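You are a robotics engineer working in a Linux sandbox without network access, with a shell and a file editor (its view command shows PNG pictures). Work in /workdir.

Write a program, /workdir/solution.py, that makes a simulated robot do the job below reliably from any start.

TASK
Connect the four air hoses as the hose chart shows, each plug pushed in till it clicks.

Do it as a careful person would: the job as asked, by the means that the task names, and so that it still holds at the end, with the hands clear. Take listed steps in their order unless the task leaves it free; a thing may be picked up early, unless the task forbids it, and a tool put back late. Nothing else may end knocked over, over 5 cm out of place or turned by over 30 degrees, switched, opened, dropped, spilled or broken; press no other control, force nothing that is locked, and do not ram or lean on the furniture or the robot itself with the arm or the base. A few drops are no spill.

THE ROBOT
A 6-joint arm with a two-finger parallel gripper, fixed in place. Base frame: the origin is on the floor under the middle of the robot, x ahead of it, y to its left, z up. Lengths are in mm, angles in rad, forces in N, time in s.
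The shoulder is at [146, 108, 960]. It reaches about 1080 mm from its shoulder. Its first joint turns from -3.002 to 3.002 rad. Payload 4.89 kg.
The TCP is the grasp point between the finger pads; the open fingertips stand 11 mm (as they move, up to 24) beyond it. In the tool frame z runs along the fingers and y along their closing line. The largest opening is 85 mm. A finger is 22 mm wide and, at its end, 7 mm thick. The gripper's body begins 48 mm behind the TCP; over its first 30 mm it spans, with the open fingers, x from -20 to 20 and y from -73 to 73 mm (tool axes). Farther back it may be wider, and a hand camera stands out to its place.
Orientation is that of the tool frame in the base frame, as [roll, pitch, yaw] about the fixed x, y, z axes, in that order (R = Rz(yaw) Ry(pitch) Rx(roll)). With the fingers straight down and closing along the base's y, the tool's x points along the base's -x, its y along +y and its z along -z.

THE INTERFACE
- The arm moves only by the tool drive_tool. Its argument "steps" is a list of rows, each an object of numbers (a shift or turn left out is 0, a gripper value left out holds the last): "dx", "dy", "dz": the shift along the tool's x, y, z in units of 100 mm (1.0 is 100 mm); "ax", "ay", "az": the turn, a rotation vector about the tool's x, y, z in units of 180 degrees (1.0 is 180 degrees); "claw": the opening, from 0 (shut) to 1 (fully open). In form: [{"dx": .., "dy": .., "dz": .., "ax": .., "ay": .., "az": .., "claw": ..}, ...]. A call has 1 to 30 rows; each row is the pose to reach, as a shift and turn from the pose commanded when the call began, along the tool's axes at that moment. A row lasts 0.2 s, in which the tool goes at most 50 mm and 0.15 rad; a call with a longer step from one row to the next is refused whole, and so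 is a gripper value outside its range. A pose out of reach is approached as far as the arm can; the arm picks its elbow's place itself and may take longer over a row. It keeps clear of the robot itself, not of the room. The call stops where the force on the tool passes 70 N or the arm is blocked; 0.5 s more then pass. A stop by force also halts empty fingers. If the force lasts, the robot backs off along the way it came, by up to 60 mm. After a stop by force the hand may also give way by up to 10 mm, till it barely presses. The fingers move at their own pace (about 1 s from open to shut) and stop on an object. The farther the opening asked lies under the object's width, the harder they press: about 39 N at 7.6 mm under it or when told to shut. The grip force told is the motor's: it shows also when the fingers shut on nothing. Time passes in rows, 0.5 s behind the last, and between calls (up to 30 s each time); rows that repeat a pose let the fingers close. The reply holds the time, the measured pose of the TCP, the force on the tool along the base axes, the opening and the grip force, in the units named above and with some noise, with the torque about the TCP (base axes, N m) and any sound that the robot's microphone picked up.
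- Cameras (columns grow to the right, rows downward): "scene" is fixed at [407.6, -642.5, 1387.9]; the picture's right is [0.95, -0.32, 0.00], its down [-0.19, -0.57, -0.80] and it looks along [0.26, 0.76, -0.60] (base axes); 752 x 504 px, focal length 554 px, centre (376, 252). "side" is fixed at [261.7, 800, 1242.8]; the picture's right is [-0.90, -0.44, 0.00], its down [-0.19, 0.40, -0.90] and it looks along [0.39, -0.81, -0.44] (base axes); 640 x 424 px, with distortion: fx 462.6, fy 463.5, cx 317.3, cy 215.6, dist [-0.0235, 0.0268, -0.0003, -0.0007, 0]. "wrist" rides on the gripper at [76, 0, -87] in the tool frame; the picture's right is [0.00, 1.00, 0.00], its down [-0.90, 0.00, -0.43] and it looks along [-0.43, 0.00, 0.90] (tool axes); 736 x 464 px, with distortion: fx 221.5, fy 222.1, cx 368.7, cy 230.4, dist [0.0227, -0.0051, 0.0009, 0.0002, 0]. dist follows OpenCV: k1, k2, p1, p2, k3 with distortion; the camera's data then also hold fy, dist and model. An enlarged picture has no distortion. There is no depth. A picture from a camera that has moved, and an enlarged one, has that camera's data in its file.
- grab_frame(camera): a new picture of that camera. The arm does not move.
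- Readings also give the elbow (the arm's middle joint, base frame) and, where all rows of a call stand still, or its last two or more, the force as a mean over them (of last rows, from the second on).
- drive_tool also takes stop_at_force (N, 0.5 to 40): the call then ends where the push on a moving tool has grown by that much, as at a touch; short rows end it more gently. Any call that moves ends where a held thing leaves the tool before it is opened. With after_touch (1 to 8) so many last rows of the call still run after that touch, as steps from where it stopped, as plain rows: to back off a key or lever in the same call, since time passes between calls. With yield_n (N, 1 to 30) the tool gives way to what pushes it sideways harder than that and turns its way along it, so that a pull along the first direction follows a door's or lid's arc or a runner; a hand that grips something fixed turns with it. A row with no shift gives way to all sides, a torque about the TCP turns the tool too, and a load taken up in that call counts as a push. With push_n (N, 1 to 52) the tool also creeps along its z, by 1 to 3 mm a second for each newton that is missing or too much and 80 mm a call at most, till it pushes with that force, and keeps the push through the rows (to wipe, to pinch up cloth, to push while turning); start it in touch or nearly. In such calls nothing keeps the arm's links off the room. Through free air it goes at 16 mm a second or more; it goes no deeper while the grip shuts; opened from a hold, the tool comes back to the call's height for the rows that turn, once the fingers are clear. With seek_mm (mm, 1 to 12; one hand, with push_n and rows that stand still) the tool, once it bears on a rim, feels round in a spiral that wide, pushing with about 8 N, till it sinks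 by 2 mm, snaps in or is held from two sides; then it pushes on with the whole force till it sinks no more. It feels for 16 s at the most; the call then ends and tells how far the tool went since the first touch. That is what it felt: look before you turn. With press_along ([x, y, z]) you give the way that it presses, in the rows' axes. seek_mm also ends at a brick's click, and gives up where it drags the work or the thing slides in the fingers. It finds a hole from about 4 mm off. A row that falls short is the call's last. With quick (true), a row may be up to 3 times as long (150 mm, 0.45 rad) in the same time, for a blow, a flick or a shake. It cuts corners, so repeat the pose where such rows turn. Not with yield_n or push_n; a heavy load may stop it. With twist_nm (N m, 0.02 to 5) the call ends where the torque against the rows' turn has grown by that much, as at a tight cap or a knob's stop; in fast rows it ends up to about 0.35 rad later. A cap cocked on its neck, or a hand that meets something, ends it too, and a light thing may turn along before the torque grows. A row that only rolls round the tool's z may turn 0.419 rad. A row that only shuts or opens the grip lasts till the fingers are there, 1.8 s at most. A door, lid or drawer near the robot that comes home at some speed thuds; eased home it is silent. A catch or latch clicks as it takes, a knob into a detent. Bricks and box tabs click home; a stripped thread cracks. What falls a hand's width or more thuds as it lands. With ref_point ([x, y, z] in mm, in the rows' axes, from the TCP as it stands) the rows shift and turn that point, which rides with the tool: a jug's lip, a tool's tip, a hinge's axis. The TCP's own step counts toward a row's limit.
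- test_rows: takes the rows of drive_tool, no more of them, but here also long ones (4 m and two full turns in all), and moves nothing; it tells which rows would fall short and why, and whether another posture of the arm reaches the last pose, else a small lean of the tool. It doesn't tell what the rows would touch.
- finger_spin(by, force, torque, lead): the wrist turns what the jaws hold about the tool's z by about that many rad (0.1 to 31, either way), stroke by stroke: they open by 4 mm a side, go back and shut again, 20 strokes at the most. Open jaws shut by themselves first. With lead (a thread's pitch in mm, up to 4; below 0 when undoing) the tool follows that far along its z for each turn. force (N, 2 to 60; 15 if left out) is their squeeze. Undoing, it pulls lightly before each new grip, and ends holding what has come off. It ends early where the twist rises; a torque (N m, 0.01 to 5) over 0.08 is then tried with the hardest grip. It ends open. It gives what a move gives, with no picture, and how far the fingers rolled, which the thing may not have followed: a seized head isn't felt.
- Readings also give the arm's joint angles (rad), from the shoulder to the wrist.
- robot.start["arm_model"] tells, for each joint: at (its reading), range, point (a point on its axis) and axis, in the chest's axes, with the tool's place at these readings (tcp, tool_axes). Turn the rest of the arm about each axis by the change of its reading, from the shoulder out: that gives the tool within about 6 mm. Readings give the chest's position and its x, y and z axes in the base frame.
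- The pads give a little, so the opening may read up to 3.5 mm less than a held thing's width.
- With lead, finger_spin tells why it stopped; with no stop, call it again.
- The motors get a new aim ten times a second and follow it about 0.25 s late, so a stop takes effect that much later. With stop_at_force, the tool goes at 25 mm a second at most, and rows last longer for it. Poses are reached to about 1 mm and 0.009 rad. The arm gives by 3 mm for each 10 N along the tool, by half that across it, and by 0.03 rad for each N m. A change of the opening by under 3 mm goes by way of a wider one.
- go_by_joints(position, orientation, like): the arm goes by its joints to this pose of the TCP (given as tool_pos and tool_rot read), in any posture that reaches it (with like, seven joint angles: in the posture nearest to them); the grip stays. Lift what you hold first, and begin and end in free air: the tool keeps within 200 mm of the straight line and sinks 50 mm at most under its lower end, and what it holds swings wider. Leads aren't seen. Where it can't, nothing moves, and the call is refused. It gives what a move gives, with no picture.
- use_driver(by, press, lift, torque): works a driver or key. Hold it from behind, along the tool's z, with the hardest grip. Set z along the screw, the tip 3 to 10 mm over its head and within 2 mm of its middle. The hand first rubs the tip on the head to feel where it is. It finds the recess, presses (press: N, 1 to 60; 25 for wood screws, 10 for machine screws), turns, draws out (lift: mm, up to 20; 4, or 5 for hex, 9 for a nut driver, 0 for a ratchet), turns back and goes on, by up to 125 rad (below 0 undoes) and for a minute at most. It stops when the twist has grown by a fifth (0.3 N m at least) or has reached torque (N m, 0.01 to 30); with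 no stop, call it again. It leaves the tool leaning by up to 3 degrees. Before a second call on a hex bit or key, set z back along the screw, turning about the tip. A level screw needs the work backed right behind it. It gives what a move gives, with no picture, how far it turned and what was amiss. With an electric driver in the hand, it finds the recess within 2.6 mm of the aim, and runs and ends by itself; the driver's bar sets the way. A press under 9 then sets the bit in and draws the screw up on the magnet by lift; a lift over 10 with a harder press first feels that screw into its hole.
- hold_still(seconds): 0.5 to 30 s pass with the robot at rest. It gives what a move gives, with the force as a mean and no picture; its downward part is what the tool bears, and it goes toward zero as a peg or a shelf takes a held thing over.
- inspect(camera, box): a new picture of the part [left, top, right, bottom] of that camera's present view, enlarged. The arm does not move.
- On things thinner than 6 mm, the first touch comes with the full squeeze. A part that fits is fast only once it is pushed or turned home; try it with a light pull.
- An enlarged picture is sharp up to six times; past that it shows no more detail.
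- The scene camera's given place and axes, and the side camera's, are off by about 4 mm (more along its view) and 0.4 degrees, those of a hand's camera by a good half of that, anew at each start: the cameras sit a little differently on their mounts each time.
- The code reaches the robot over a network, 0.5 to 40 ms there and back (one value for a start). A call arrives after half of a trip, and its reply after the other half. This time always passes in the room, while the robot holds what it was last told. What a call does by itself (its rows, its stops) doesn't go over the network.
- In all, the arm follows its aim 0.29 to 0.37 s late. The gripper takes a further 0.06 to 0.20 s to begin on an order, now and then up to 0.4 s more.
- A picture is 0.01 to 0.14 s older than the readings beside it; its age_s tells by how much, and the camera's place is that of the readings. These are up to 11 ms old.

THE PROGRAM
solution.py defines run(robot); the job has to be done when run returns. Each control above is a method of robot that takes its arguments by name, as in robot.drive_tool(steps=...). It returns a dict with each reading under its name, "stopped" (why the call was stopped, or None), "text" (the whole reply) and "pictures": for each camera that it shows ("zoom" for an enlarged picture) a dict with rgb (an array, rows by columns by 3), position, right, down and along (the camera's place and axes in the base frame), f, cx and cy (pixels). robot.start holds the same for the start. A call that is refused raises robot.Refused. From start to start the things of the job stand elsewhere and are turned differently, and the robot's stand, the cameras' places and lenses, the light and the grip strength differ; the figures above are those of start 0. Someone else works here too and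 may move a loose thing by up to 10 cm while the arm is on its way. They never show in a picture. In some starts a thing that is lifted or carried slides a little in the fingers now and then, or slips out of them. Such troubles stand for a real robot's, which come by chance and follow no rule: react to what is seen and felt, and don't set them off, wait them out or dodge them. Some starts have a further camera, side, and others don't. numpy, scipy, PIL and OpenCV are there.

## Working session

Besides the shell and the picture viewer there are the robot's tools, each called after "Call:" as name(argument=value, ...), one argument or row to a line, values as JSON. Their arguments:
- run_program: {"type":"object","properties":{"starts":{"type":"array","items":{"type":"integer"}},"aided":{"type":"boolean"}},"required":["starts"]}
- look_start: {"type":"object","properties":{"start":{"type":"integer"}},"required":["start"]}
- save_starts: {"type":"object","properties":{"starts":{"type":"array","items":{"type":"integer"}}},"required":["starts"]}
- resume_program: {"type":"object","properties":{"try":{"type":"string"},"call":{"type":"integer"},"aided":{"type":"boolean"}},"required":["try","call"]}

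Start 0 reads:
time_s: 0.0
tool_pos: [429.7, -123.0, 1051.4]
tool_rot: [3.141, 0.0, -3.14]
force: [-0.4, 0.0, 0.3]
ft_torque: [-0.01, 0.0, -0.02]
finger_gap: 85.4
gripper_force: 0.1
joint angles: [-0.672, -0.284, 0.0, 2.046, 1.763, 1.571, -0.674]
elbow: [-29.8, 83.1, 1368.3]
chest position: [-0.1, 0.1, 959.9]
chest axes: [[1.0, 0.0004, 0.0], [-0.0004, 1.0, 0.0], [0.0, 0.0, 1.0]]
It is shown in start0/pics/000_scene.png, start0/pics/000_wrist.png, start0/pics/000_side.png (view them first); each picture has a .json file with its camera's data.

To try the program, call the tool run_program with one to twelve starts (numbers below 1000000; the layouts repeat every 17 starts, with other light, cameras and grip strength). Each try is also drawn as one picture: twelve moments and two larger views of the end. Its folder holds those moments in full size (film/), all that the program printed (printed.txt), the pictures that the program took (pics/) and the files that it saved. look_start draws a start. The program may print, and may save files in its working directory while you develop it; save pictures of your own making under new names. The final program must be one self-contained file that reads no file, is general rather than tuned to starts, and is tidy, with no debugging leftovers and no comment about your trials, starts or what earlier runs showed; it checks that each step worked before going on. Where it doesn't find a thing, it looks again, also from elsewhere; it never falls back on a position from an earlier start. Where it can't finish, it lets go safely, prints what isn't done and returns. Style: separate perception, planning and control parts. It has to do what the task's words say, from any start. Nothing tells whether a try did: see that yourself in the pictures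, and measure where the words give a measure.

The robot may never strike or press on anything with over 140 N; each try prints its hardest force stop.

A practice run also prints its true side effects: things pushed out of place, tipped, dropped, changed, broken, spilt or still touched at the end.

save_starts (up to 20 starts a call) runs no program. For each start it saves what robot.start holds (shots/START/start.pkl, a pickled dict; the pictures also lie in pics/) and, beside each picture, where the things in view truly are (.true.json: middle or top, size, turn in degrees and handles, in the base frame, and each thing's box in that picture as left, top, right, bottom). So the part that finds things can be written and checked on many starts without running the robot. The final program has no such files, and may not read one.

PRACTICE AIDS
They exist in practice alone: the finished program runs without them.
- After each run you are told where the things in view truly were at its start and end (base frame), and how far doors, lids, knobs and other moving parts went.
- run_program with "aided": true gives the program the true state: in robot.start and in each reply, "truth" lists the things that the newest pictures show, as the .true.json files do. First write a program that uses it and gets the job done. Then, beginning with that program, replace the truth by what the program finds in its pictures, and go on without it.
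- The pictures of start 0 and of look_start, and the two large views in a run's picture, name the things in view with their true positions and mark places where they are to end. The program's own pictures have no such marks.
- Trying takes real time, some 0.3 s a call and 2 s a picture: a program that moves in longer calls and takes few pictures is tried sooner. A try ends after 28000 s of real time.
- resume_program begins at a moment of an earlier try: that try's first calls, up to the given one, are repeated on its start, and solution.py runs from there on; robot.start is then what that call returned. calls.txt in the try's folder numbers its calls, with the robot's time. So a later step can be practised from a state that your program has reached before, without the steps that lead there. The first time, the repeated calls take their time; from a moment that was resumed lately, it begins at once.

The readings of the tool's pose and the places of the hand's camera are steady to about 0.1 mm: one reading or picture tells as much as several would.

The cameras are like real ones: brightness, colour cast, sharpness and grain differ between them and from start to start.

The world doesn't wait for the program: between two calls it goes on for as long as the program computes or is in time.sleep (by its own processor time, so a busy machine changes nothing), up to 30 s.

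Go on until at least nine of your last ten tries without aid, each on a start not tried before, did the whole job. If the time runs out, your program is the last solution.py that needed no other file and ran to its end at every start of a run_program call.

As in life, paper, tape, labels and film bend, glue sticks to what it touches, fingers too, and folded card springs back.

```bash
cd /workdir; ls -laR . | head -50; cat start0/pics/*.json; nproc; free -g; python3 -c "import cv2, scipy, numpy; print(cv2.__version__, scipy.__version__, numpy.__version__)"
```

```text
.:
total 16
drwxr-xr-x  4 agent agent 4096 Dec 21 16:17 .
drwxr-xr-x 22 root  root  4096 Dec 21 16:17 ..
drwxr-xr-x  2 agent agent 4096 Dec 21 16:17 pics
drwxr-xr-x  3 agent agent 4096 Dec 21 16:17 start0

./pics:
total 8
drwxr-xr-x 2 agent agent 4096 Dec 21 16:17 .
drwxr-xr-x 4 agent agent 4096 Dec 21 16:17 ..

./start0:
total 12
drwxr-xr-x 3 agent agent 4096 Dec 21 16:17 .
drwxr-xr-x 4 agent agent 4096 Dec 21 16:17 ..
drwxr-xr-x 2 agent agent 4096 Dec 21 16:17 pics

./start0/pics:
total 1304
drwxr-xr-x 2 agent agent   4096 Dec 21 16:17 .
drwxr-xr-x 3 agent agent   4096 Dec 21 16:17 ..
-rw-r--r-- 1 agent agent    195 Jan  1  1970 000_scene.json
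-rw-r--r-- 1 agent agent 524173 Jan  1  1970 000_scene.png
-rw-r--r-- 1 agent agent    277 Jan  1  1970 000_side.json
-rw-r--r-- 1 agent agent 377880 Jan  1  1970 000_side.png
-rw-r--r-- 1 agent agent    272 Jan  1  1970 000_wrist.json
-rw-r--r-- 1 agent agent 406738 Jan  1  1970 000_wrist.png
{"position": [407.6, -642.5, 1387.9], "right": [0.947, -0.3212, 0.0], "down": [-0.193, -0.5689, -0.7994], "along": [0.2568, 0.7571, -0.6007], "f": 553.6, "cx": 376.0, "cy": 252.0, "age_s": 0.051}{"position": [261.7, 800.0, 1242.8], "right": [-0.8999, -0.4361, 0.0], "down": [-0.1925, 0.3973, -0.8973], "along": [0.3913, -0.8074, -0.4415], "f": 462.6, "cx": 317.3, "cy": 215.6, "fy": 463.5, "dist": [-0.0235, 0.0268, -0.0003, -0.0007, 0], "model": "radial", "age_s": 0.062}{"position": [354.2, -123.7, 1138.7], "right": [-0.0032, 1.0, 0.0006], "down": [0.9027, 0.0027, 0.4304], "along": [0.4304, 0.0019, -0.9027], "f": 221.5, "cx": 368.7, "cy": 230.4, "fy": 222.1, "dist": [0.0227, -0.0051, 0.0009, 0.0002, 0], "model": "radial", "age_s": 0.039}2
               total        used        free      shared  buff/cache   available
Mem:               3           0           3           0           0           3
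Swap:              0           0           0
4.12.0 1.16.1 2.3.5
```

View /workdir/start0/pics/000_scene.png

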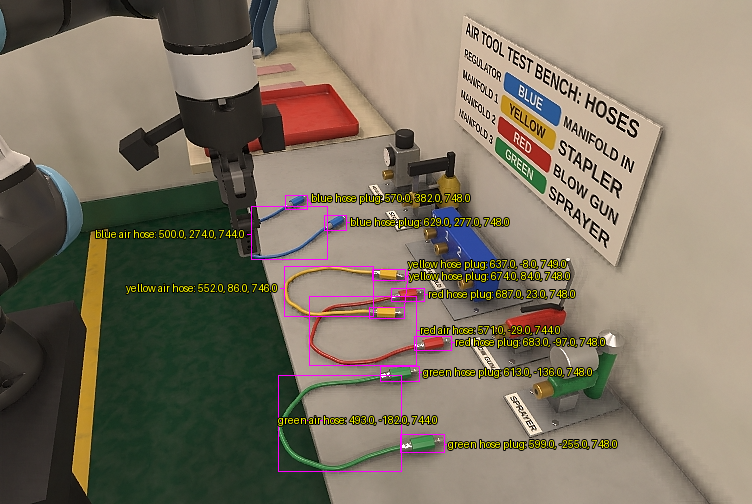

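View /workdir/start0/pics/000_wrist.png

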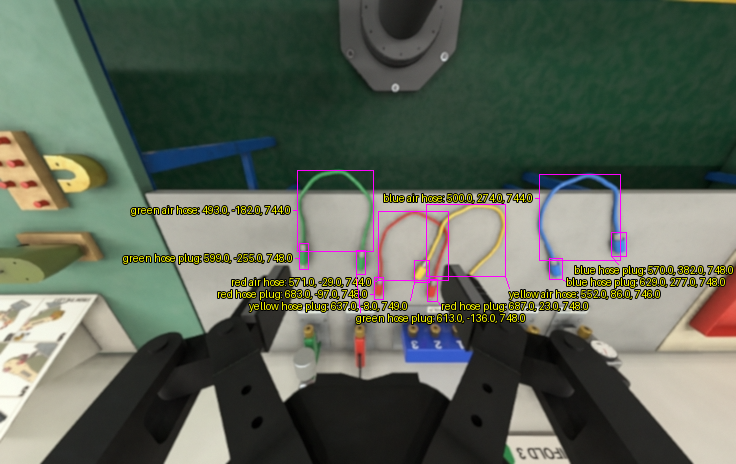

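View /workdir/start0/pics/000_side.png

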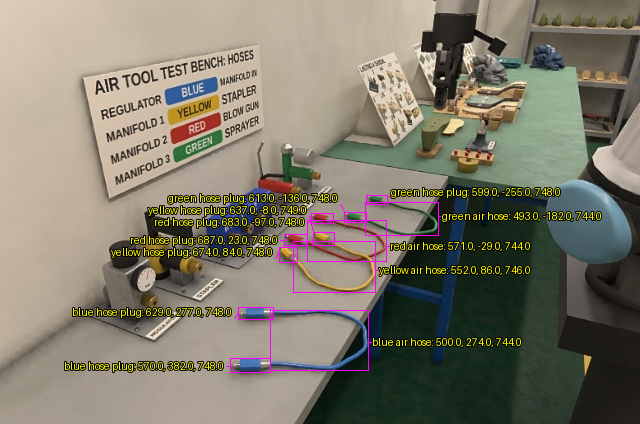

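Call:
save_starts(
  starts=[0,1,2,3,4,5,6,7,8,9,10,11,12,13,14,15,16],
)

```text
shots/0: start.pkl, pics/000_scene.true.json, pics/000_wrist.true.json, pics/000_side.true.json
shots/1: start.pkl, pics/000_scene.true.json, pics/000_wrist.true.json, pics/000_side.true.json
shots/2: start.pkl, pics/000_scene.true.json, pics/000_wrist.true.json, pics/000_side.true.json
shots/3: start.pkl, pics/000_scene.true.json, pics/000_wrist.true.json, pics/000_side.true.json
shots/4: start.pkl, pics/000_scene.true.json, pics/000_wrist.true.json, pics/000_side.true.json
shots/5: start.pkl, pics/000_scene.true.json, pics/000_wrist.true.json, pics/000_side.true.json
shots/6: start.pkl, pics/000_scene.true.json, pics/000_wrist.true.json, pics/000_side.true.json
shots/7: start.pkl, pics/000_scene.true.json, pics/000_wrist.true.json, pics/000_side.true.json
shots/8: start.pkl, pics/000_scene.true.json, pics/000_wrist.true.json, pics/000_side.true.json
shots/9: start.pkl, pics/000_scene.true.json, pics/000_wrist.true.json, pics/000_side.true.json
shots/10: start.pkl, pics/000_scene.true.json, pics/000_wrist.true.json, pics/000_side.true.json
shots/11: start.pkl, pics/000_scene.true.json, pics/000_wrist.true.json, pics/000_side.true.json
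shots/12: start.pkl, pics/000_scene.true.json, pics/000_wrist.true.json, pics/000_side.true.json
shots/13: start.pkl, pics/000_scene.true.json, pics/000_wrist.true.json, pics/000_side.true.json
shots/14: start.pkl, pics/000_scene.true.json, pics/000_wrist.true.json, pics/000_side.true.json
shots/15: start.pkl, pics/000_scene.true.json, pics/000_wrist.true.json, pics/000_side.true.json
shots/16: start.pkl, pics/000_scene.true.json, pics/000_wrist.true.json, pics/000_side.true.json
```

```bash
cd /workdir; ls shots/0 shots/0/pics; cat shots/0/pics/000_scene.true.json; echo; python3 -c "
import pickle
s=pickle.load(open('shots/0/start.pkl','rb'))
for k,v in s.items():
    if k=='pictures':
        for c,p in v.items(): print(c,{a:(b if a!='rgb' else b.shape) for a,b in p.items()})
    else: print(k,':',v)
"
```

```text
shots/0:
pics
start.pkl

shots/0/pics:
000_scene.json
000_scene.png
000_scene.true.json
000_side.json
000_side.png
000_side.true.json
000_wrist.json
000_wrist.png
000_wrist.true.json
{"time_s": 0.0, "things": [{"name": "blue air hose", "centre": [500.0, 274.0, 744.0], "corners": [[437.0, 281.0, 742.0], [473.0, 215.0, 743.0], [606.0, 264.0, 748.0], [547.0, 369.0, 748.0]], "top_z": 748.0, "box": [251, 206, 327, 259]}, {"name": "blue hose plug", "centre": [570.0, 382.0, 748.0], "size": [17.0, 17.0, 58.0], "yaw": -61.0, "tilt": 90, "foot_top_z": [740.0, 757.0], "box": [285, 195, 307, 209]}, {"name": "blue hose plug", "centre": [629.0, 277.0, 748.0], "size": [17.0, 17.0, 58.0], "yaw": -61.0, "tilt": 90, "foot_top_z": [740.0, 757.0], "box": [324, 215, 346, 230]}, {"name": "yellow air hose", "centre": [552.0, 86.0, 746.0], "corners": [[492.0, 67.0, 747.0], [612.0, 2.0, 750.0], [651.0, 98.0, 748.0], [518.0, 142.0, 743.0]], "top_z": 750.0, "box": [284, 266, 373, 316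]}, {"name": "yellow hose plug", "centre": [674.0, 84.0, 748.0], "size": [17.0, 17.0, 58.0], "yaw": -120.0, "tilt": 90, "foot_top_z": [740.0, 757.0], "box": [372, 269, 405, 280]}, {"name": "yellow hose plug", "centre": [637.0, -8.0, 749.0], "size": [17.0, 17.0, 58.0], "yaw": -111.0, "tilt": 88, "foot_top_z": [739.0, 759.0], "box": [369, 307, 404, 318]}, {"name": "red air hose", "centre": [571.0, -29.0, 744.0], "corners": [[532.0, -78.0, 743.0], [656.0, -94.0, 748.0], [660.0, 25.0, 748.0], [540.0, 32.0, 743.0]], "top_z": 748.0, "box": [309, 296, 416, 365]}, {"name": "red hose plug", "centre": [687.0, 23.0, 748.0], "size": [17.0, 17.0, 58.0], "yaw": -94.0, "tilt": 90, "foot_top_z": [740.0, 757.0], "box": [391, 288, 424, 301]}, {"name": "red hose plug", "centre": [683.0, -97.0, 748.0], "size": [17.0, 17.0, 58.0], "yaw": -94.0, "tilt": 90, "foot_top_z": [740.0, 757.0], "box": [414, 336, 451, 350]}, {"name": "green air hose", "centre": [493.0, -182.0, 744.0], "corners": [[440.0, -219.0, 742.0], [572.0, -252.0, 748.0], [586.0, -133.0, 748.0], [468.0, -123.0, 743.0]], "top_z": 748.0, "box": [278, 375, 401, 471]}, {"name": "green hose plug", "centre": [613.0, -136.0, 748.0], "size": [17.0, 17.0, 58.0], "yaw": -97.0, "tilt": 90, "foot_top_z": [740.0, 757.0], "box": [380, 366, 419, 381]}, {"name": "green hose plug", "centre": [599.0, -255.0, 748.0], "size": [17.0, 17.0, 58.0], "yaw": -97.0, "tilt": 90, "foot_top_z": [740.0, 757.0], "box": [400, 434, 444, 452]}]}
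stopped : None
text : time_s: 0.0
tool_pos: [429.7, -123.0, 1051.4]
tool_rot: [3.141, 0.0, -3.14]
force: [-0.4, 0.0, 0.3]
ft_torque: [-0.01, 0.0, -0.02]
finger_gap: 85.4
gripper_force: 0.1
joint angles: [-0.672, -0.284, 0.0, 2.046, 1.763, 1.571, -0.674]
elbow: [-29.8, 83.1, 1368.3]
chest position: [-0.1, 0.1, 959.9]
chest axes: [[1.0, 0.0004, 0.0], [-0.0004, 1.0, 0.0], [0.0, 0.0, 1.0]]
time_s : 0.0
tool_pos : [429.7, -123.0, 1051.4]
tool_rot : [3.141, 0.0, -3.14]
force : [-0.4, 0.0, 0.3]
ft_torque : [-0.01, 0.0, -0.02]
finger_gap : 85.4
gripper_force : 0.1
joint angles : [-0.672, -0.284, 0.0, 2.046, 1.763, 1.571, -0.674]
elbow : [-29.8, 83.1, 1368.3]
chest position : [-0.1, 0.1, 959.9]
chest axes : [[1.0, 0.0004, 0.0], [-0.0004, 1.0, 0.0], [0.0, 0.0, 1.0]]
scene {'position': array([ 407.6, -642.5, 1387.9]), 'right': array([ 0.947 , -0.3212,  0.    ]), 'down': array([-0.193 , -0.5689, -0.7994]), 'along': array([ 0.2568,  0.7571, -0.6007]), 'f': 553.6, 'cx': 376.0, 'cy': 252.0, 'age_s': 0.051, 'rgb': (504, 752, 3)}
wrist {'position': array([ 354.2, -123.7, 1138.7]), 'right': array([-3.2e-03,  1.0e+00,  6.0e-04]), 'down': array([0.9027, 0.0027, 0.4304]), 'along': array([ 0.4304,  0.0019, -0.9027]), 'f': 221.5, 'cx': 368.7, 'cy': 230.4, 'fy': 222.1, 'dist': array([ 0.0227, -0.0051,  0.0009,  0.0002,  0.    ]), 'model': 'radial', 'age_s': 0.039, 'rgb': (464, 736, 3)}
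side {'position': array([ 261.7,  800. , 1242.8]), 'right': array([-0.8999, -0.4361,  0.    ]), 'down': array([-0.1925,  0.3973, -0.8973]), 'along': array([ 0.3913, -0.8074, -0.4415]), 'f': 462.6, 'cx': 317.3, 'cy': 215.6, 'fy': 463.5, 'dist': array([-0.0235,  0.0268, -0.0003, -0.0007,  0.    ]), 'model': 'radial', 'age_s': 0.062, 'rgb': (424, 640, 3)}
arm_model : {'at': [-0.67248, -0.28397, 0.0, 2.04622, 1.76261, 1.57115, -0.673], 'range': [[-2.96706, 2.96706], [-1.65806, 1.95477], [0.0, 0.0], [0.03491, 2.86234], [-1.15192, 4.76475], [-2.96706, 2.96706], [-3.05433, 3.05433]], 'point': [[60.0, 0.0, 0.0], [146.0, 108.0, 0.0], [146.0, 108.0, 0.0], [-28.8, 79.6, 408.0], [272.3, -160.1, 333.4], [351.4, -60.7, 333.4], [429.6, -123.1, 233.4]], 'axis': [[0.0, 0.0, 1.0], [0.6229, 0.7823, 0.0], [0.0, 0.0, 0.0], [0.6229, 0.7823, 0.0], [-0.6229, -0.7823, 0.0], [-0.7823, 0.6229, -0.0003], [0.0, -0.0004, -1.0]], 'slides': [False, False, False, False, False, False, False], 'tcp': [429.6, -123.1, 91.4], 'tool_axes': [[-1.0, -0.0005, 0.0], [-0.0005, 1.0, -0.0004], [0.0, -0.0004, -1.0]]}
```

```bash
cd /workdir; mkdir -p dev; cat > dev/mont.py <<'E'
import pickle,cv2,numpy as np,sys
def load(i): return pickle.load(open(f'/workdir/shots/{i}/start.pkl','rb'))
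if __name__=='__main__':
  for cam in ['scene','wrist']:
    for g in range(3):
        ims=[]
        for i in range(g*6,min(17,g*6+6)):
            im=load(i)['pictures'][cam]['rgb'][:,:,::-1].copy()
            im=cv2.resize(im,(752,504)) if cam=='scene' else im
            cv2.putText(im,str(i),(10,30),0,1,(0,255,255),2)
            ims.append(im)
        while len(ims)<6: ims.append(ims[0]*0)
        cv2.imwrite(f'/workdir/dev/m_{cam}{g}.jpg',np.vstack([np.hstack(ims[k:k+2]) for k in (0,2,4)]))
  for i in range(17):
    s=load(i); print(i,list(s['pictures']),s['tool_pos'],s['tool_rot'],s['chest_position'] if 'chest_position' in s else '',[ (c,p['rgb'].shape,p['f'],p['position']) for c,p in s['pictures'].items()])
E
python3 dev/mont.py
```

```text
0 ['scene', 'wrist', 'side'] [429.7, -123.0, 1051.4] [3.141, 0.0, -3.14]  [('scene', (504, 752, 3), 553.6, array([ 407.6, -642.5, 1387.9])), ('wrist', (464, 736, 3), 221.5, array([ 354.2, -123.7, 1138.7])), ('side', (424, 640, 3), 462.6, array([ 261.7,  800. , 1242.8]))]
1 ['scene', 'wrist', 'side'] [513.5, 262.5, 1014.4] [-3.141, 0.0, -3.141]  [('scene', (504, 752, 3), 637.7, array([  45.1,  784.9, 1084.6])), ('wrist', (464, 736, 3), 221.5, array([ 437.9,  263.2, 1101.7])), ('side', (424, 640, 3), 521.3, array([ 205.4, -653.3, 1084.6]))]
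2 ['scene', 'wrist', 'side'] [409.0, 405.2, 1083.8] [-3.142, 0.0, 3.141]  [('scene', (504, 752, 3), 624.0, array([ 141.4, -534.6, 1232.1])), ('wrist', (464, 736, 3), 221.5, array([ 333.5,  404.5, 1171.2])), ('side', (424, 640, 3), 554.2, array([  33.8,  862.2, 1096.1]))]
3 ['scene', 'wrist', 'side'] [575.9, -206.6, 1095.3] [3.141, 0.0, -3.139]  [('scene', (504, 752, 3), 655.3, array([ 283.7, -641.4, 1144.5])), ('wrist', (464, 736, 3), 221.5, array([ 501. , -206.5, 1182.5])), ('side', (424, 640, 3), 491.5, array([ 392.4,  892. , 1144.5]))]
4 ['scene', 'wrist', 'side'] [552.6, 92.6, 1041.2] [-3.141, 0.0, -3.14]  [('scene', (504, 752, 3), 584.6, array([ 299.4, -719.6, 1226.5])), ('wrist', (464, 736, 3), 221.5, array([ 476.2,   91.8, 1128.4])), ('side', (424, 640, 3), 461.6, array([ 277.1,  813.4, 1226.5]))]
5 ['scene', 'wrist', 'side'] [389.8, 273.7, 1066.7] [-3.141, -0.002, -3.14]  [('scene', (504, 752, 3), 616.6, array([ 411.8, -615.4, 1166.3])), ('wrist', (464, 736, 3), 221.5, array([ 313.8,  272.7, 1154.2])), ('side', (424, 640, 3), 554.4, array([ 208.3, 1179.7, 1317.7]))]
6 ['scene', 'wrist', 'side'] [295.1, 335.6, 1105.7] [3.141, 0.0, 3.141]  [('scene', (504, 752, 3), 541.1, array([ 404.4,  196.1, 1787.2])), ('wrist', (464, 736, 3), 221.5, array([ 219.1,  336.5, 1192.8])), ('side', (424, 640, 3), 474.3, array([ 509.9, -622.3, 1255.9]))]
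7 ['scene', 'wrist', 'side'] [608.0, 137.8, 1027.8] [3.141, 0.0, 3.141]  [('scene', (504, 752, 3), 668.5, array([ 310.6,  851. , 1172.3])), ('wrist', (464, 736, 3), 221.5, array([ 533.1,  138.1, 1115.3])), ('side', (424, 640, 3), 545.2, array([  92.9, -507.5, 1172.3]))]
8 ['scene', 'wrist', 'side'] [331.3, 379.4, 1014.9] [3.141, 0.0, 3.142]  [('scene', (504, 752, 3), 623.8, array([ 101.6, -527.4, 1209.8])), ('wrist', (464, 736, 3), 221.5, array([ 254.7,  380. , 1102. ])), ('side', (424, 640, 3), 500.4, array([ 175.9,  871. , 1177.8]))]
9 ['scene', 'wrist', 'side'] [461.2, -76.4, 1021.9] [-3.14, 0.0, -3.138]  [('scene', (504, 752, 3), 660.1, array([ 291.8, -663.8, 1093.4])), ('wrist', (464, 736, 3), 221.5, array([ 385. ,  -76.4, 1109.2])), ('side', (424, 640, 3), 517.9, array([ 254.8,  764.2, 1093.4]))]
10 ['scene', 'wrist', 'side'] [532.6, -180.5, 1086.6] [-3.141, 0.0, -3.14]  [('scene', (504, 752, 3), 413.2, array([ 399.4,  373.5, 1759.5])), ('wrist', (464, 736, 3), 221.5, array([ 456.9, -180. , 1173.8])), ('side', (424, 640, 3), 548.1, array([ 214.2, -529.5, 1207.6]))]
11 ['scene', 'wrist', 'side'] [545.6, -212.6, 1104.8] [3.142, 0.0, -3.14]  [('scene', (504, 752, 3), 425.5, array([ 471.2,  211.5, 1784.4])), ('wrist', (464, 736, 3), 221.5, array([ 470.4, -213.4, 1192.3])), ('side', (424, 640, 3), 498.6, array([ 210.1,  792.2, 1175. ]))]
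12 ['scene', 'wrist', 'side'] [558.0, 55.1, 1114.4] [-3.141, 0.002, -3.142]  [('scene', (504, 752, 3), 626.5, array([ 297.8,  935.3, 1100.8])), ('wrist', (464, 736, 3), 221.5, array([ 481.7,   54.4, 1201.9])), ('side', (424, 640, 3), 491.9, array([ 108.8, -429.3, 1239.7]))]
13 ['scene', 'wrist', 'side'] [407.0, 439.4, 1083.4] [-3.141, 0.0, 3.141]  [('scene', (504, 752, 3), 665.0, array([  55.6,  792. , 1104.9])), ('wrist', (464, 736, 3), 221.5, array([ 331.6,  440.1, 1170.6])), ('side', (424, 640, 3), 520.0, array([  64.1, -399.4, 1104.8]))]
14 ['scene', 'wrist', 'side'] [622.9, 27.0, 1051.0] [3.142, 0.0, 3.142]  [('scene', (504, 752, 3), 634.4, array([  79.3, -335.3, 1220.7])), ('wrist', (464, 736, 3), 221.5, array([ 546.9,   28.1, 1138.1])), ('side', (424, 640, 3), 487.1, array([  81.5,  814.9, 1238. ]))]
15 ['scene', 'wrist', 'side'] [429.3, -326.0, 1077.6] [-3.142, 0.0, -3.139]  [('scene', (504, 752, 3), 632.7, array([ 532.8,  934.1, 1112.9])), ('wrist', (464, 736, 3), 221.5, array([ 353.1, -325.4, 1164.6])), ('side', (424, 640, 3), 527.3, array([ 431. , -813.3, 1112.9]))]
16 ['scene', 'wrist', 'side'] [385.4, 292.7, 1039.3] [3.141, -0.002, -3.14]  [('scene', (504, 752, 3), 593.2, array([ 321.9, -498. , 1154. ])), ('wrist', (464, 736, 3), 221.5, array([ 310.4,  292.6, 1126.7])), ('side', (424, 640, 3), 544.7, array([  65.6,  882.1, 1127.4]))]
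```

View /workdir/dev/m_scene0.jpg

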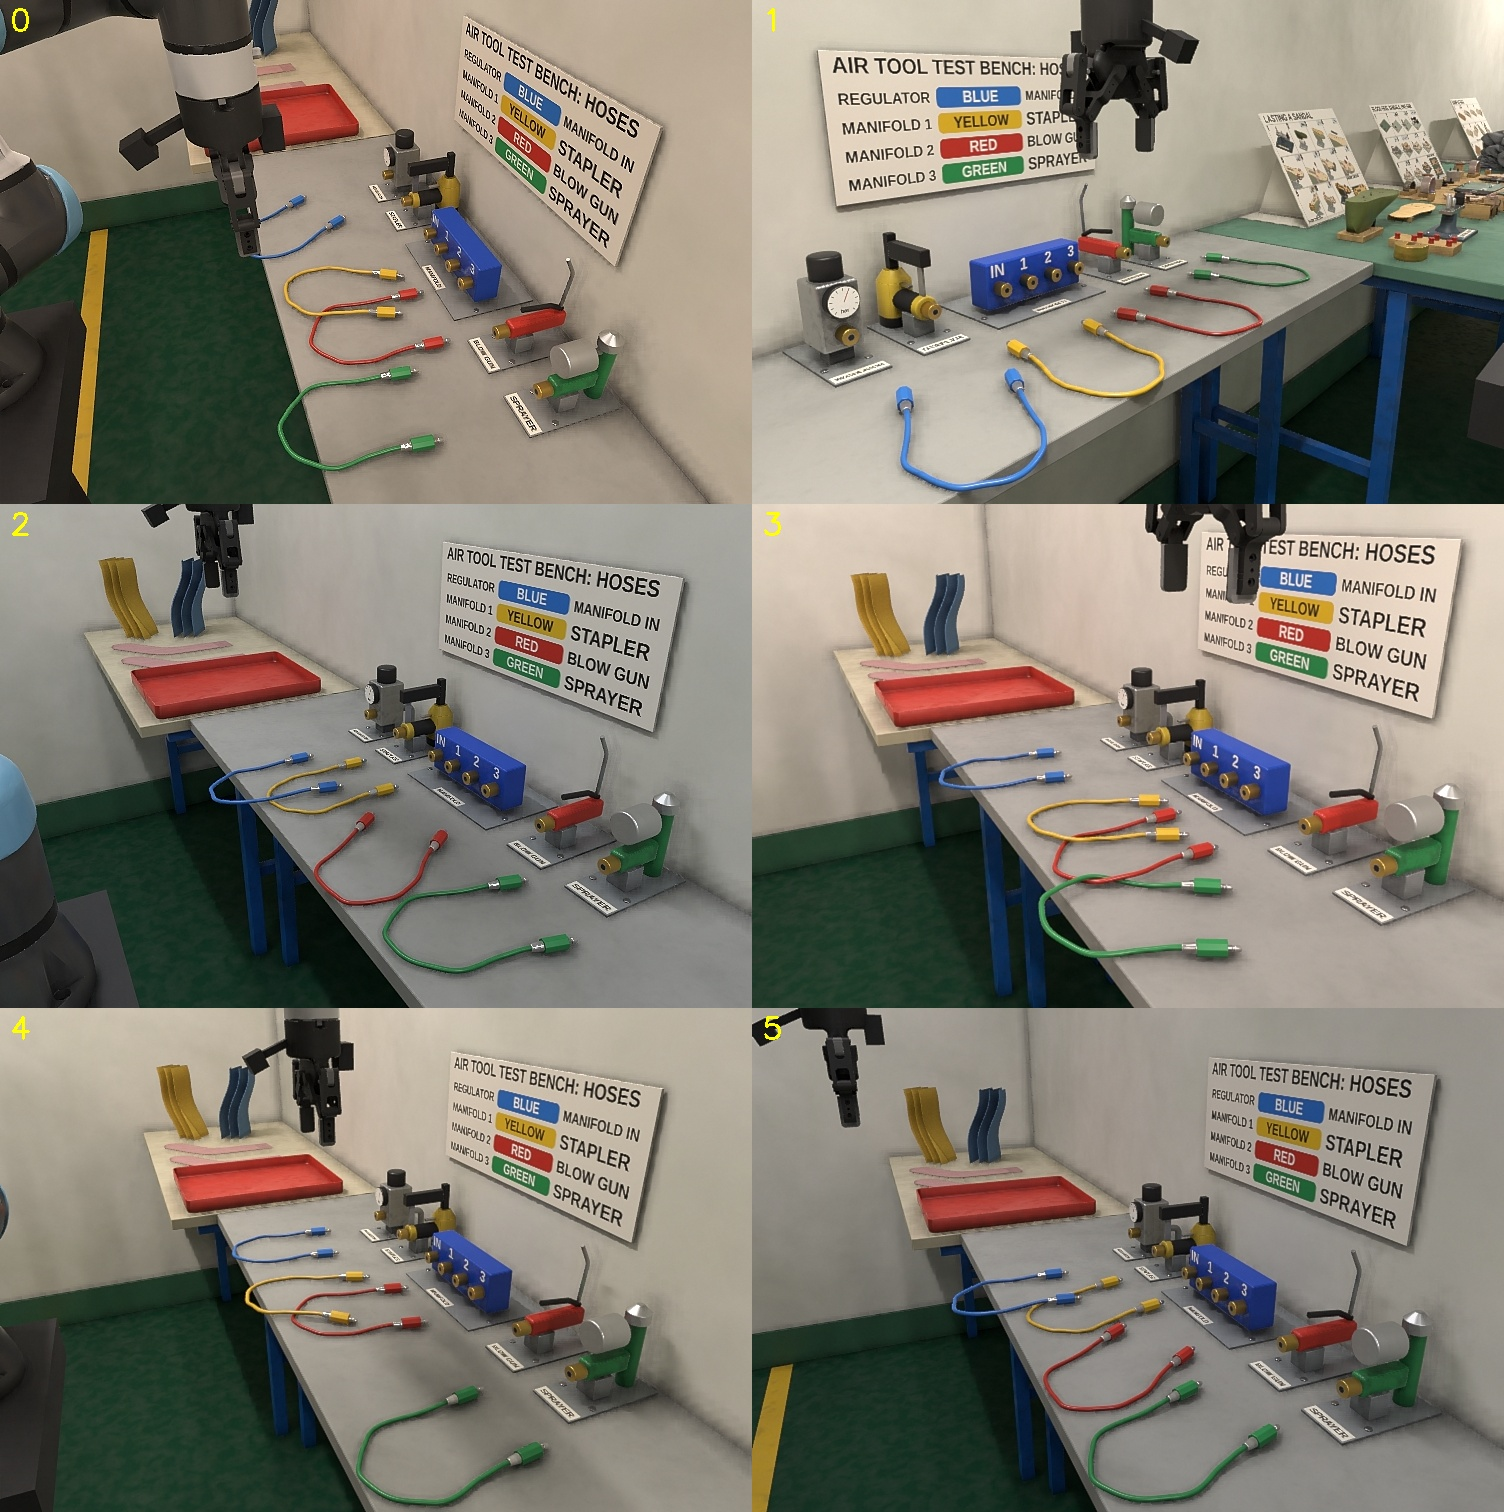

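View /workdir/dev/m_scene1.jpg

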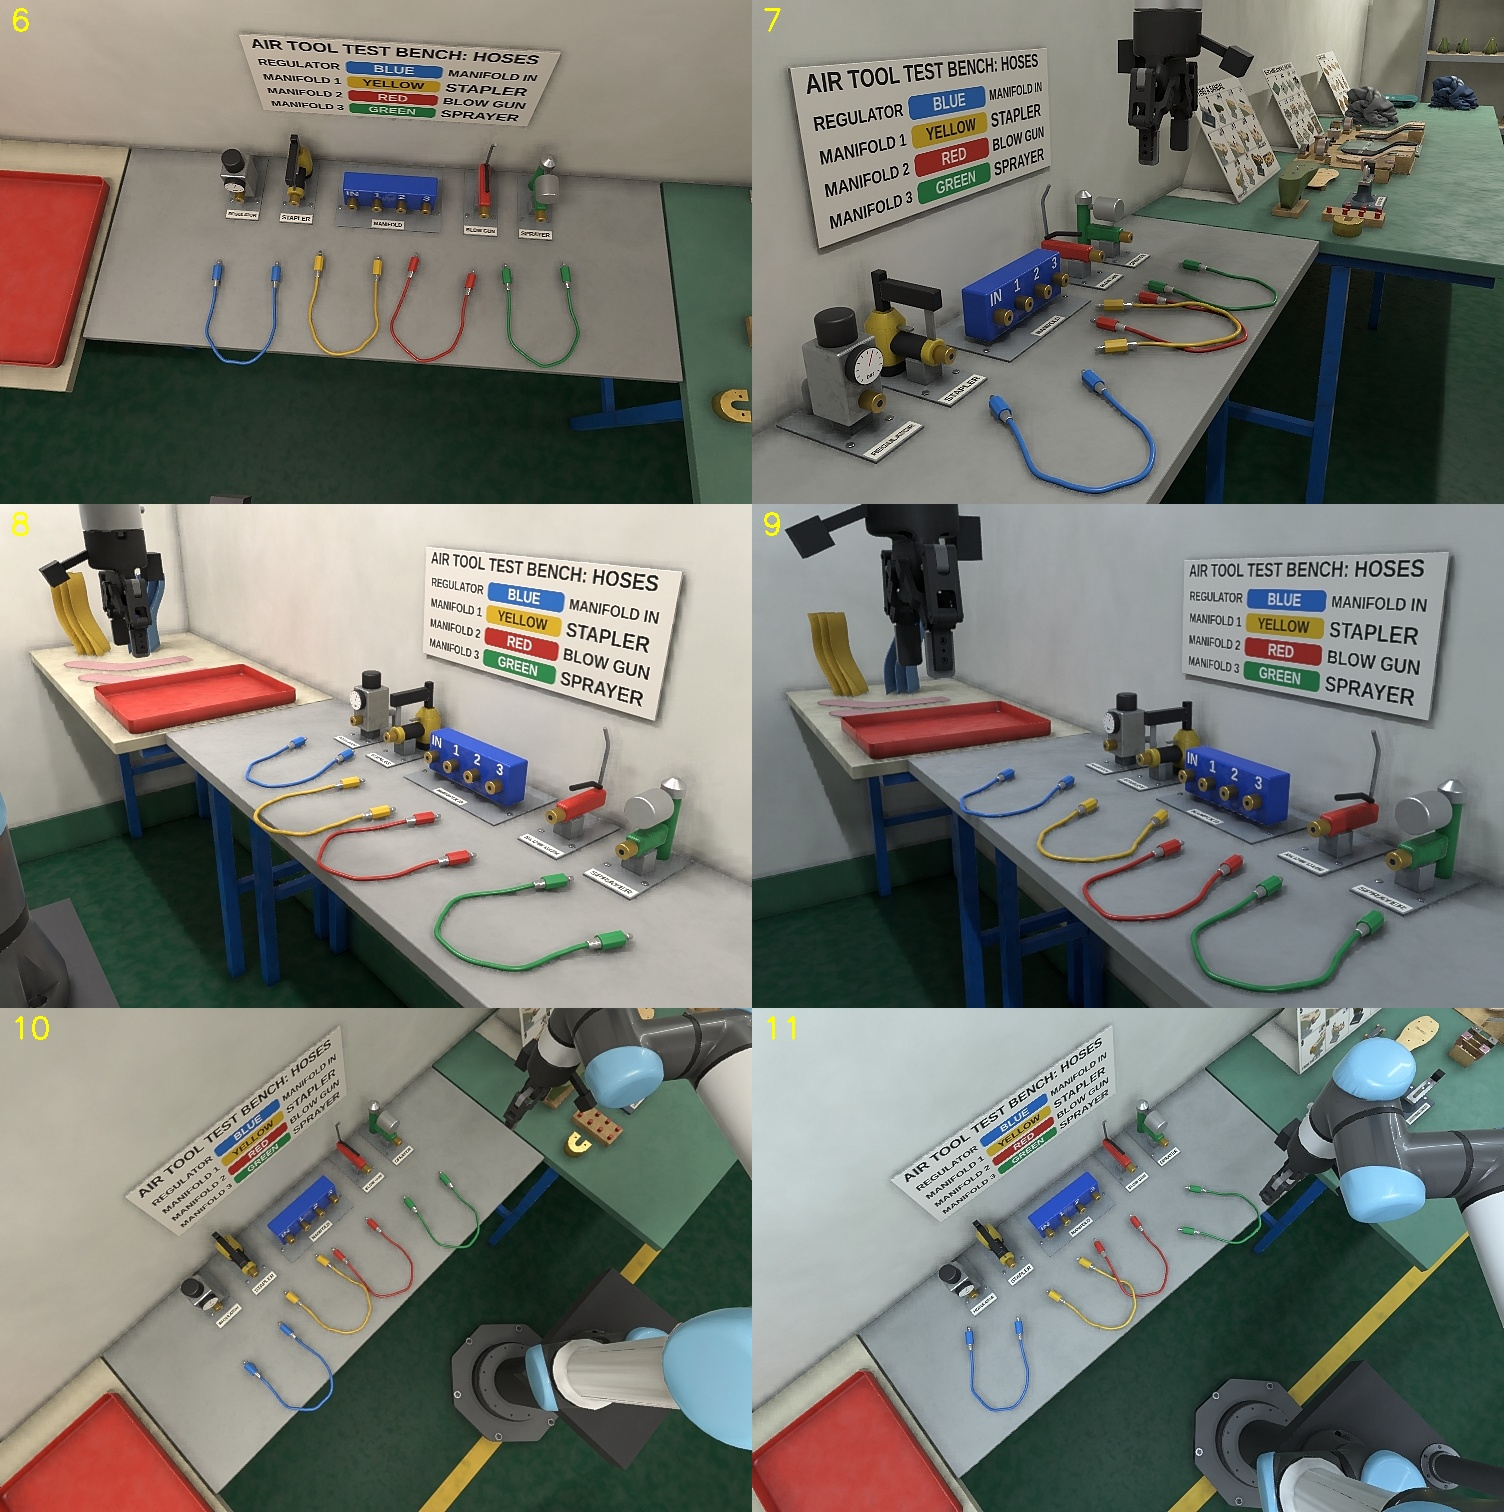

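View /workdir/dev/m_scene2.jpg

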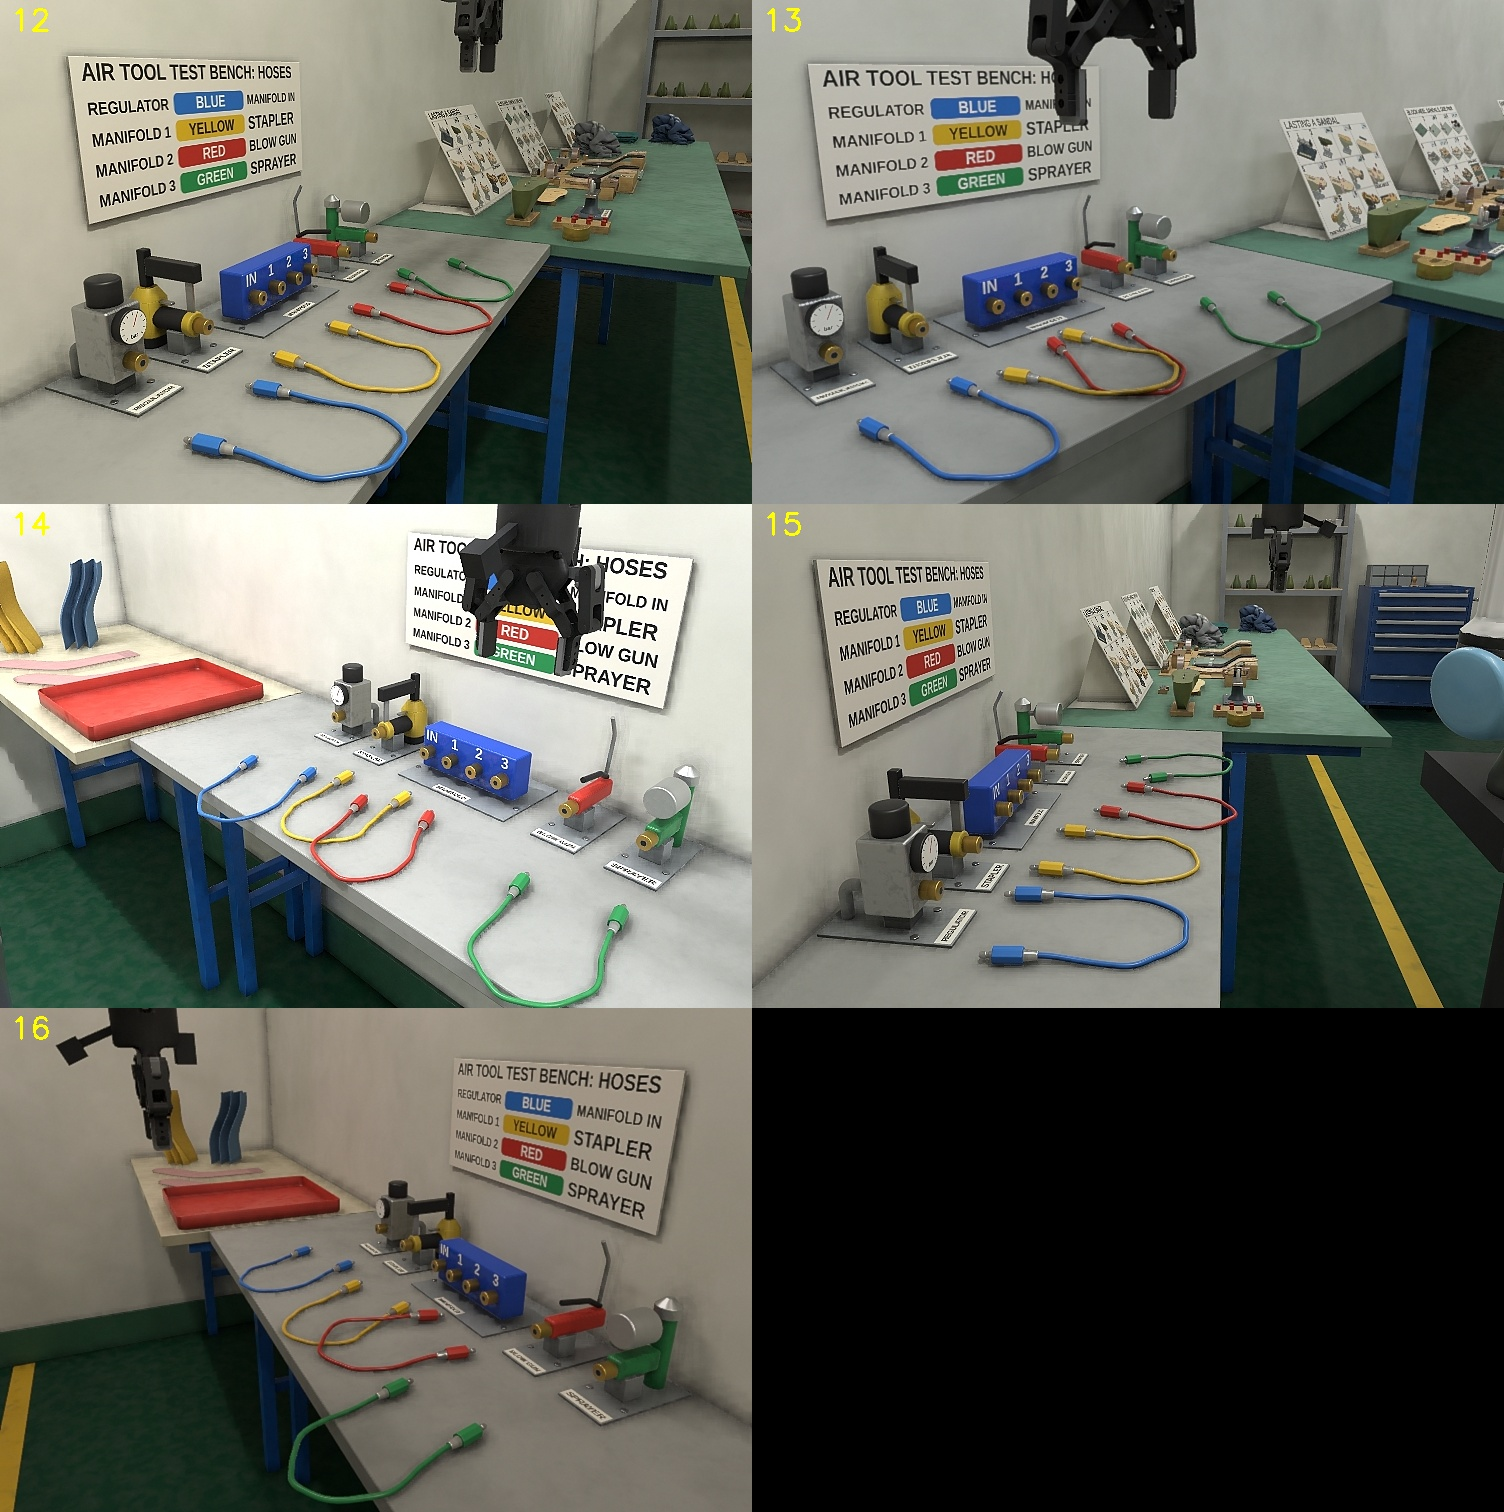

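```bash
cd /workdir; cat > dev/tr.py <<'E'
import json,glob,pickle,re
for i in range(17):
    th={}
    for f in glob.glob(f'shots/{i}/pics/*.true.json'):
        for t in json.load(open(f))['things']:
            th[(t['name'],tuple(t['centre']))]=t
    s=pickle.load(open(f'shots/{i}/start.pkl','rb'))
    print(i,s['chest position'],s['chest axes'][0],s['joint angles'])
    print('   ',' | '.join(f"{t['name'][:1]} {[int(x) for x in t['centre']]} {t['yaw']:.0f} {t['tilt']}" for t in th.values() if 'plug' in t['name']))
    print('   ',set(t['name'] for t in th.values() if 'hose' not in t['name']), set(tuple(t['size']) for t in th.values() if 'plug' in t['name']))
E
python3 dev/tr.py
```

```text
0 [-0.1, 0.1, 959.9] [1.0, 0.0004, 0.0] [-0.672, -0.284, 0.0, 2.046, 1.763, 1.571, -0.674]
    b [570, 382, 748] -61 90 | b [629, 277, 748] -61 90 | y [674, 84, 748] -120 90 | y [637, -8, 749] -111 88 | r [687, 23, 748] -94 90 | r [683, -97, 748] -94 90 | g [613, -136, 748] -97 90 | g [599, -255, 748] -97 90
    set() {(17.0, 17.0, 58.0)}
1 [0.0, 0.0, 960.0] [1.0, 0.0, 0.0] [0.265, 0.084, 0.0, 1.817, 1.901, 1.571, 0.265]
    b [639, 470, 748] -117 90 | b [585, 363, 748] -117 90 | y [650, 304, 748] -99 90 | y [630, 185, 748] -99 90 | r [627, 115, 748] -75 90 | r [659, -1, 748] -75 90 | g [658, -123, 748] -66 90 | g [707, -233, 748] -66 90
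    set() {(17.0, 17.0, 58.0)}
2 [0.1, -0.2, 960.0] [1.0, 0.0, 0.0] [0.607, 0.07, 0.0, 1.649, 1.719, 1.571, 0.607]
    b [541, 461, 748] -91 90 | b [535, 326, 749] -99 87 | y [617, 392, 748] -92 90 | y [614, 272, 748] -90 90 | r [537, 196, 748] -56 90 | r [605, 97, 748] -56 90 | g [624, -34, 748] -105 90 | g [593, -150, 748] -105 90
    set() {(17.0, 17.0, 58.0)}
3 [0.1, 0.0, 959.9] [1.0, 0.0004, 0.0] [-0.625, 0.117, 0.0, 1.567, 1.686, 1.571, -0.625]
    b [663, 411, 748] -104 90 | b [635, 294, 748] -104 90 | y [725, 141, 748] -120 90 | y [691, 31, 749] -116 90 | r [717, 85, 748] -90 90 | r [703, -28, 750] -84 86 | g [665, -101, 749] -124 91 | g [605, -198, 748] -119 90
    set() {(17.0, 17.0, 58.0)}
4 [0.0, -0.0, 959.9] [1.0, 0.0004, 0.0] [-0.086, 0.01, 0.0, 1.824, 1.834, 1.571, -0.086]
    b [649, 419, 748] -102 90 | b [625, 301, 748] -102 90 | y [641, 181, 748] -113 90 | y [565, 50, 749] -128 86 | r [685, 111, 748] -103 90 | r [663, -8, 748] -103 90 | g [646, -199, 748] -85 90 | g [657, -319, 748] -85 90
    set() {(17.0, 17.0, 58.0)}
5 [0.0, -0.0, 960.0] [1.0, 0.0004, 0.0] [0.374, -0.187, 0.0, 1.934, 1.745, 1.569, 0.374]
    b [685, 404, 748] -96 90 | b [672, 287, 749] -96 88 | y [765, 326, 748] -78 90 | y [790, 208, 748] -78 90 | r [703, 145, 748] -59 90 | r [765, 42, 748] -59 90 | g [726, -37, 748] -73 90 | g [762, -151, 748] -73 90
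    set() {(17.0, 17.0, 58.0)}
6 [0.0, -0.1, 960.0] [1.0, 0.0, 0.0] [0.627, -0.246, 0.0, 1.88, 1.634, 1.571, 0.627]
    b [715, 544, 748] -87 90 | b [722, 425, 748] -87 90 | y [750, 340, 748] -90 90 | y [750, 220, 748] -90 90 | r [762, 147, 748] -103 90 | r [735, 30, 748] -103 90 | g [751, -43, 748] -84 90 | g [764, -162, 748] -84 90
    set() {(17.0, 17.0, 58.0)}
7 [0.1, 0.1, 959.8] [1.0, 0.0004, 0.0] [0.007, 0.171, 0.0, 1.681, 1.852, 1.571, 0.007]
    b [729, 321, 748] -124 90 | b [662, 221, 748] -124 90 | y [677, 129, 749] -57 87 | y [741, 9, 749] -68 88 | r [719, 71, 748] -92 90 | r [704, -42, 748] -89 90 | g [710, -92, 748] -98 90 | g [694, -211, 748] -98 90
    set() {(17.0, 17.0, 58.0)}
8 [-0.1, 0.1, 960.0] [1.0, 0.0, 0.0] [0.658, -0.056, 0.0, 1.958, 1.902, 1.571, 0.658]
    b [659, 509, 748] -70 90 | b [701, 396, 748] -70 90 | y [638, 288, 748] -101 90 | y [615, 171, 748] -101 90 | r [659, 115, 748] -108 90 | r [623, 1, 748] -107 90 | g [685, -114, 748] -110 90 | g [644, -227, 748] -110 90
    set() {(17.0, 17.0, 58.0)}
9 [-0.0, -0.1, 959.9] [1.0, 0.0004, 0.0] [-0.522, -0.213, 0.0, 2.073, 1.861, 1.573, -0.525]
    b [729, 405, 748] -54 90 | b [799, 307, 748] -54 90 | y [768, 180, 748] -61 90 | y [832, 78, 748] -57 90 | r [777, -20, 748] -80 90 | r [811, -103, 748] -69 90 | g [807, -171, 748] -76 90 | g [836, -288, 748] -76 90
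    set() {(17.0, 17.0, 58.0)}
10 [-0.2, -0.0, 959.9] [1.0, 0.0004, 0.0] [-0.634, 0.0, 0.0, 1.716, 1.716, 1.571, -0.634]
    b [613, 559, 748] -86 90 | b [622, 439, 748] -86 90 | y [669, 376, 748] -83 90 | y [685, 257, 748] -83 90 | r [666, 219, 748] -91 90 | r [665, 99, 748] -91 90 | g [637, -12, 748] -99 90 | g [617, -130, 748] -99 90
    {'gold heel piece'} {(17.0, 17.0, 58.0)}
11 [0.0, -0.0, 960.0] [1.0, 0.0004, 0.0] [-0.668, 0.054, 0.0, 1.613, 1.667, 1.571, -0.668]
    b [803, 439, 748] -119 90 | b [745, 334, 748] -119 90 | y [748, 219, 748] -74 90 | y [764, 109, 748] -71 91 | r [773, 56, 749] -100 86 | r [764, -59, 748] -97 90 | g [658, -146, 748] -52 90 | g [731, -241, 748] -52 90
    set() {(17.0, 17.0, 58.0)}
12 [0.0, 0.0, 960.2] [1.0, 0.0, 0.0] [-0.161, -0.019, 0.0, 1.663, 1.644, 1.571, -0.161]
    b [677, 517, 748] -84 90 | b [691, 398, 748] -84 90 | y [712, 322, 748] -96 90 | y [699, 203, 748] -96 90 | r [702, 124, 748] -94 90 | r [693, 5, 748] -97 90 | g [713, -71, 748] -118 90 | g [651, -174, 748] -120 90
    set() {(17.0, 17.0, 58.0)}
13 [-0.0, -0.0, 960.0] [1.0, 0.0004, 0.0] [0.66, 0.131, 0.0, 1.583, 1.714, 1.571, 0.66]
    b [679, 534, 748] -81 90 | b [697, 415, 748] -81 90 | y [675, 352, 748] -65 90 | y [722, 217, 748] -74 90 | r [713, 259, 748] -106 90 | r [686, 157, 748] -101 90 | g [668, -20, 748] -121 90 | g [607, -123, 748] -121 90
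    set() {(17.0, 17.0, 58.0)}
14 [-0.0, 0.0, 960.0] [1.0, 0.0004, 0.0] [-0.192, 0.154, 0.0, 1.642, 1.796, 1.571, -0.192]
    b [619, 570, 748] -67 90 | b [665, 459, 748] -67 90 | y [701, 408, 748] -80 90 | y [718, 289, 748] -80 90 | r [661, 323, 749] -66 89 | r [700, 218, 748] -64 90 | g [667, 29, 748] -76 90 | g [696, -88, 748] -76 90
    set() {(17.0, 17.0, 58.0)}
15 [0.1, -0.1, 960.0] [1.0, 0.0004, 0.0] [-0.998, -0.03, 0.0, 1.768, 1.738, 1.571, -1.0]
    b [724, 414, 748] -83 90 | b [739, 295, 748] -83 90 | y [729, 230, 748] -92 90 | y [725, 110, 748] -92 90 | r [688, 29, 748] -102 90 | r [663, -89, 748] -102 90 | g [632, -147, 748] -60 90 | g [692, -251, 748] -60 90
    {'gold heel piece'} {(17.0, 17.0, 58.0)}
16 [0.1, -0.0, 959.9] [1.0, 0.0004, 0.0] [0.421, -0.148, 0.0, 1.974, 1.826, 1.571, 0.421]
    b [660, 594, 748] -67 90 | b [707, 484, 748] -67 90 | y [680, 385, 748] -65 90 | y [715, 268, 748] -65 90 | r [744, 228, 750] -100 85 | r [723, 110, 748] -99 90 | g [607, 66, 748] -76 90 | g [637, -50, 748] -75 90
    set() {(17.0, 17.0, 58.0)}
```

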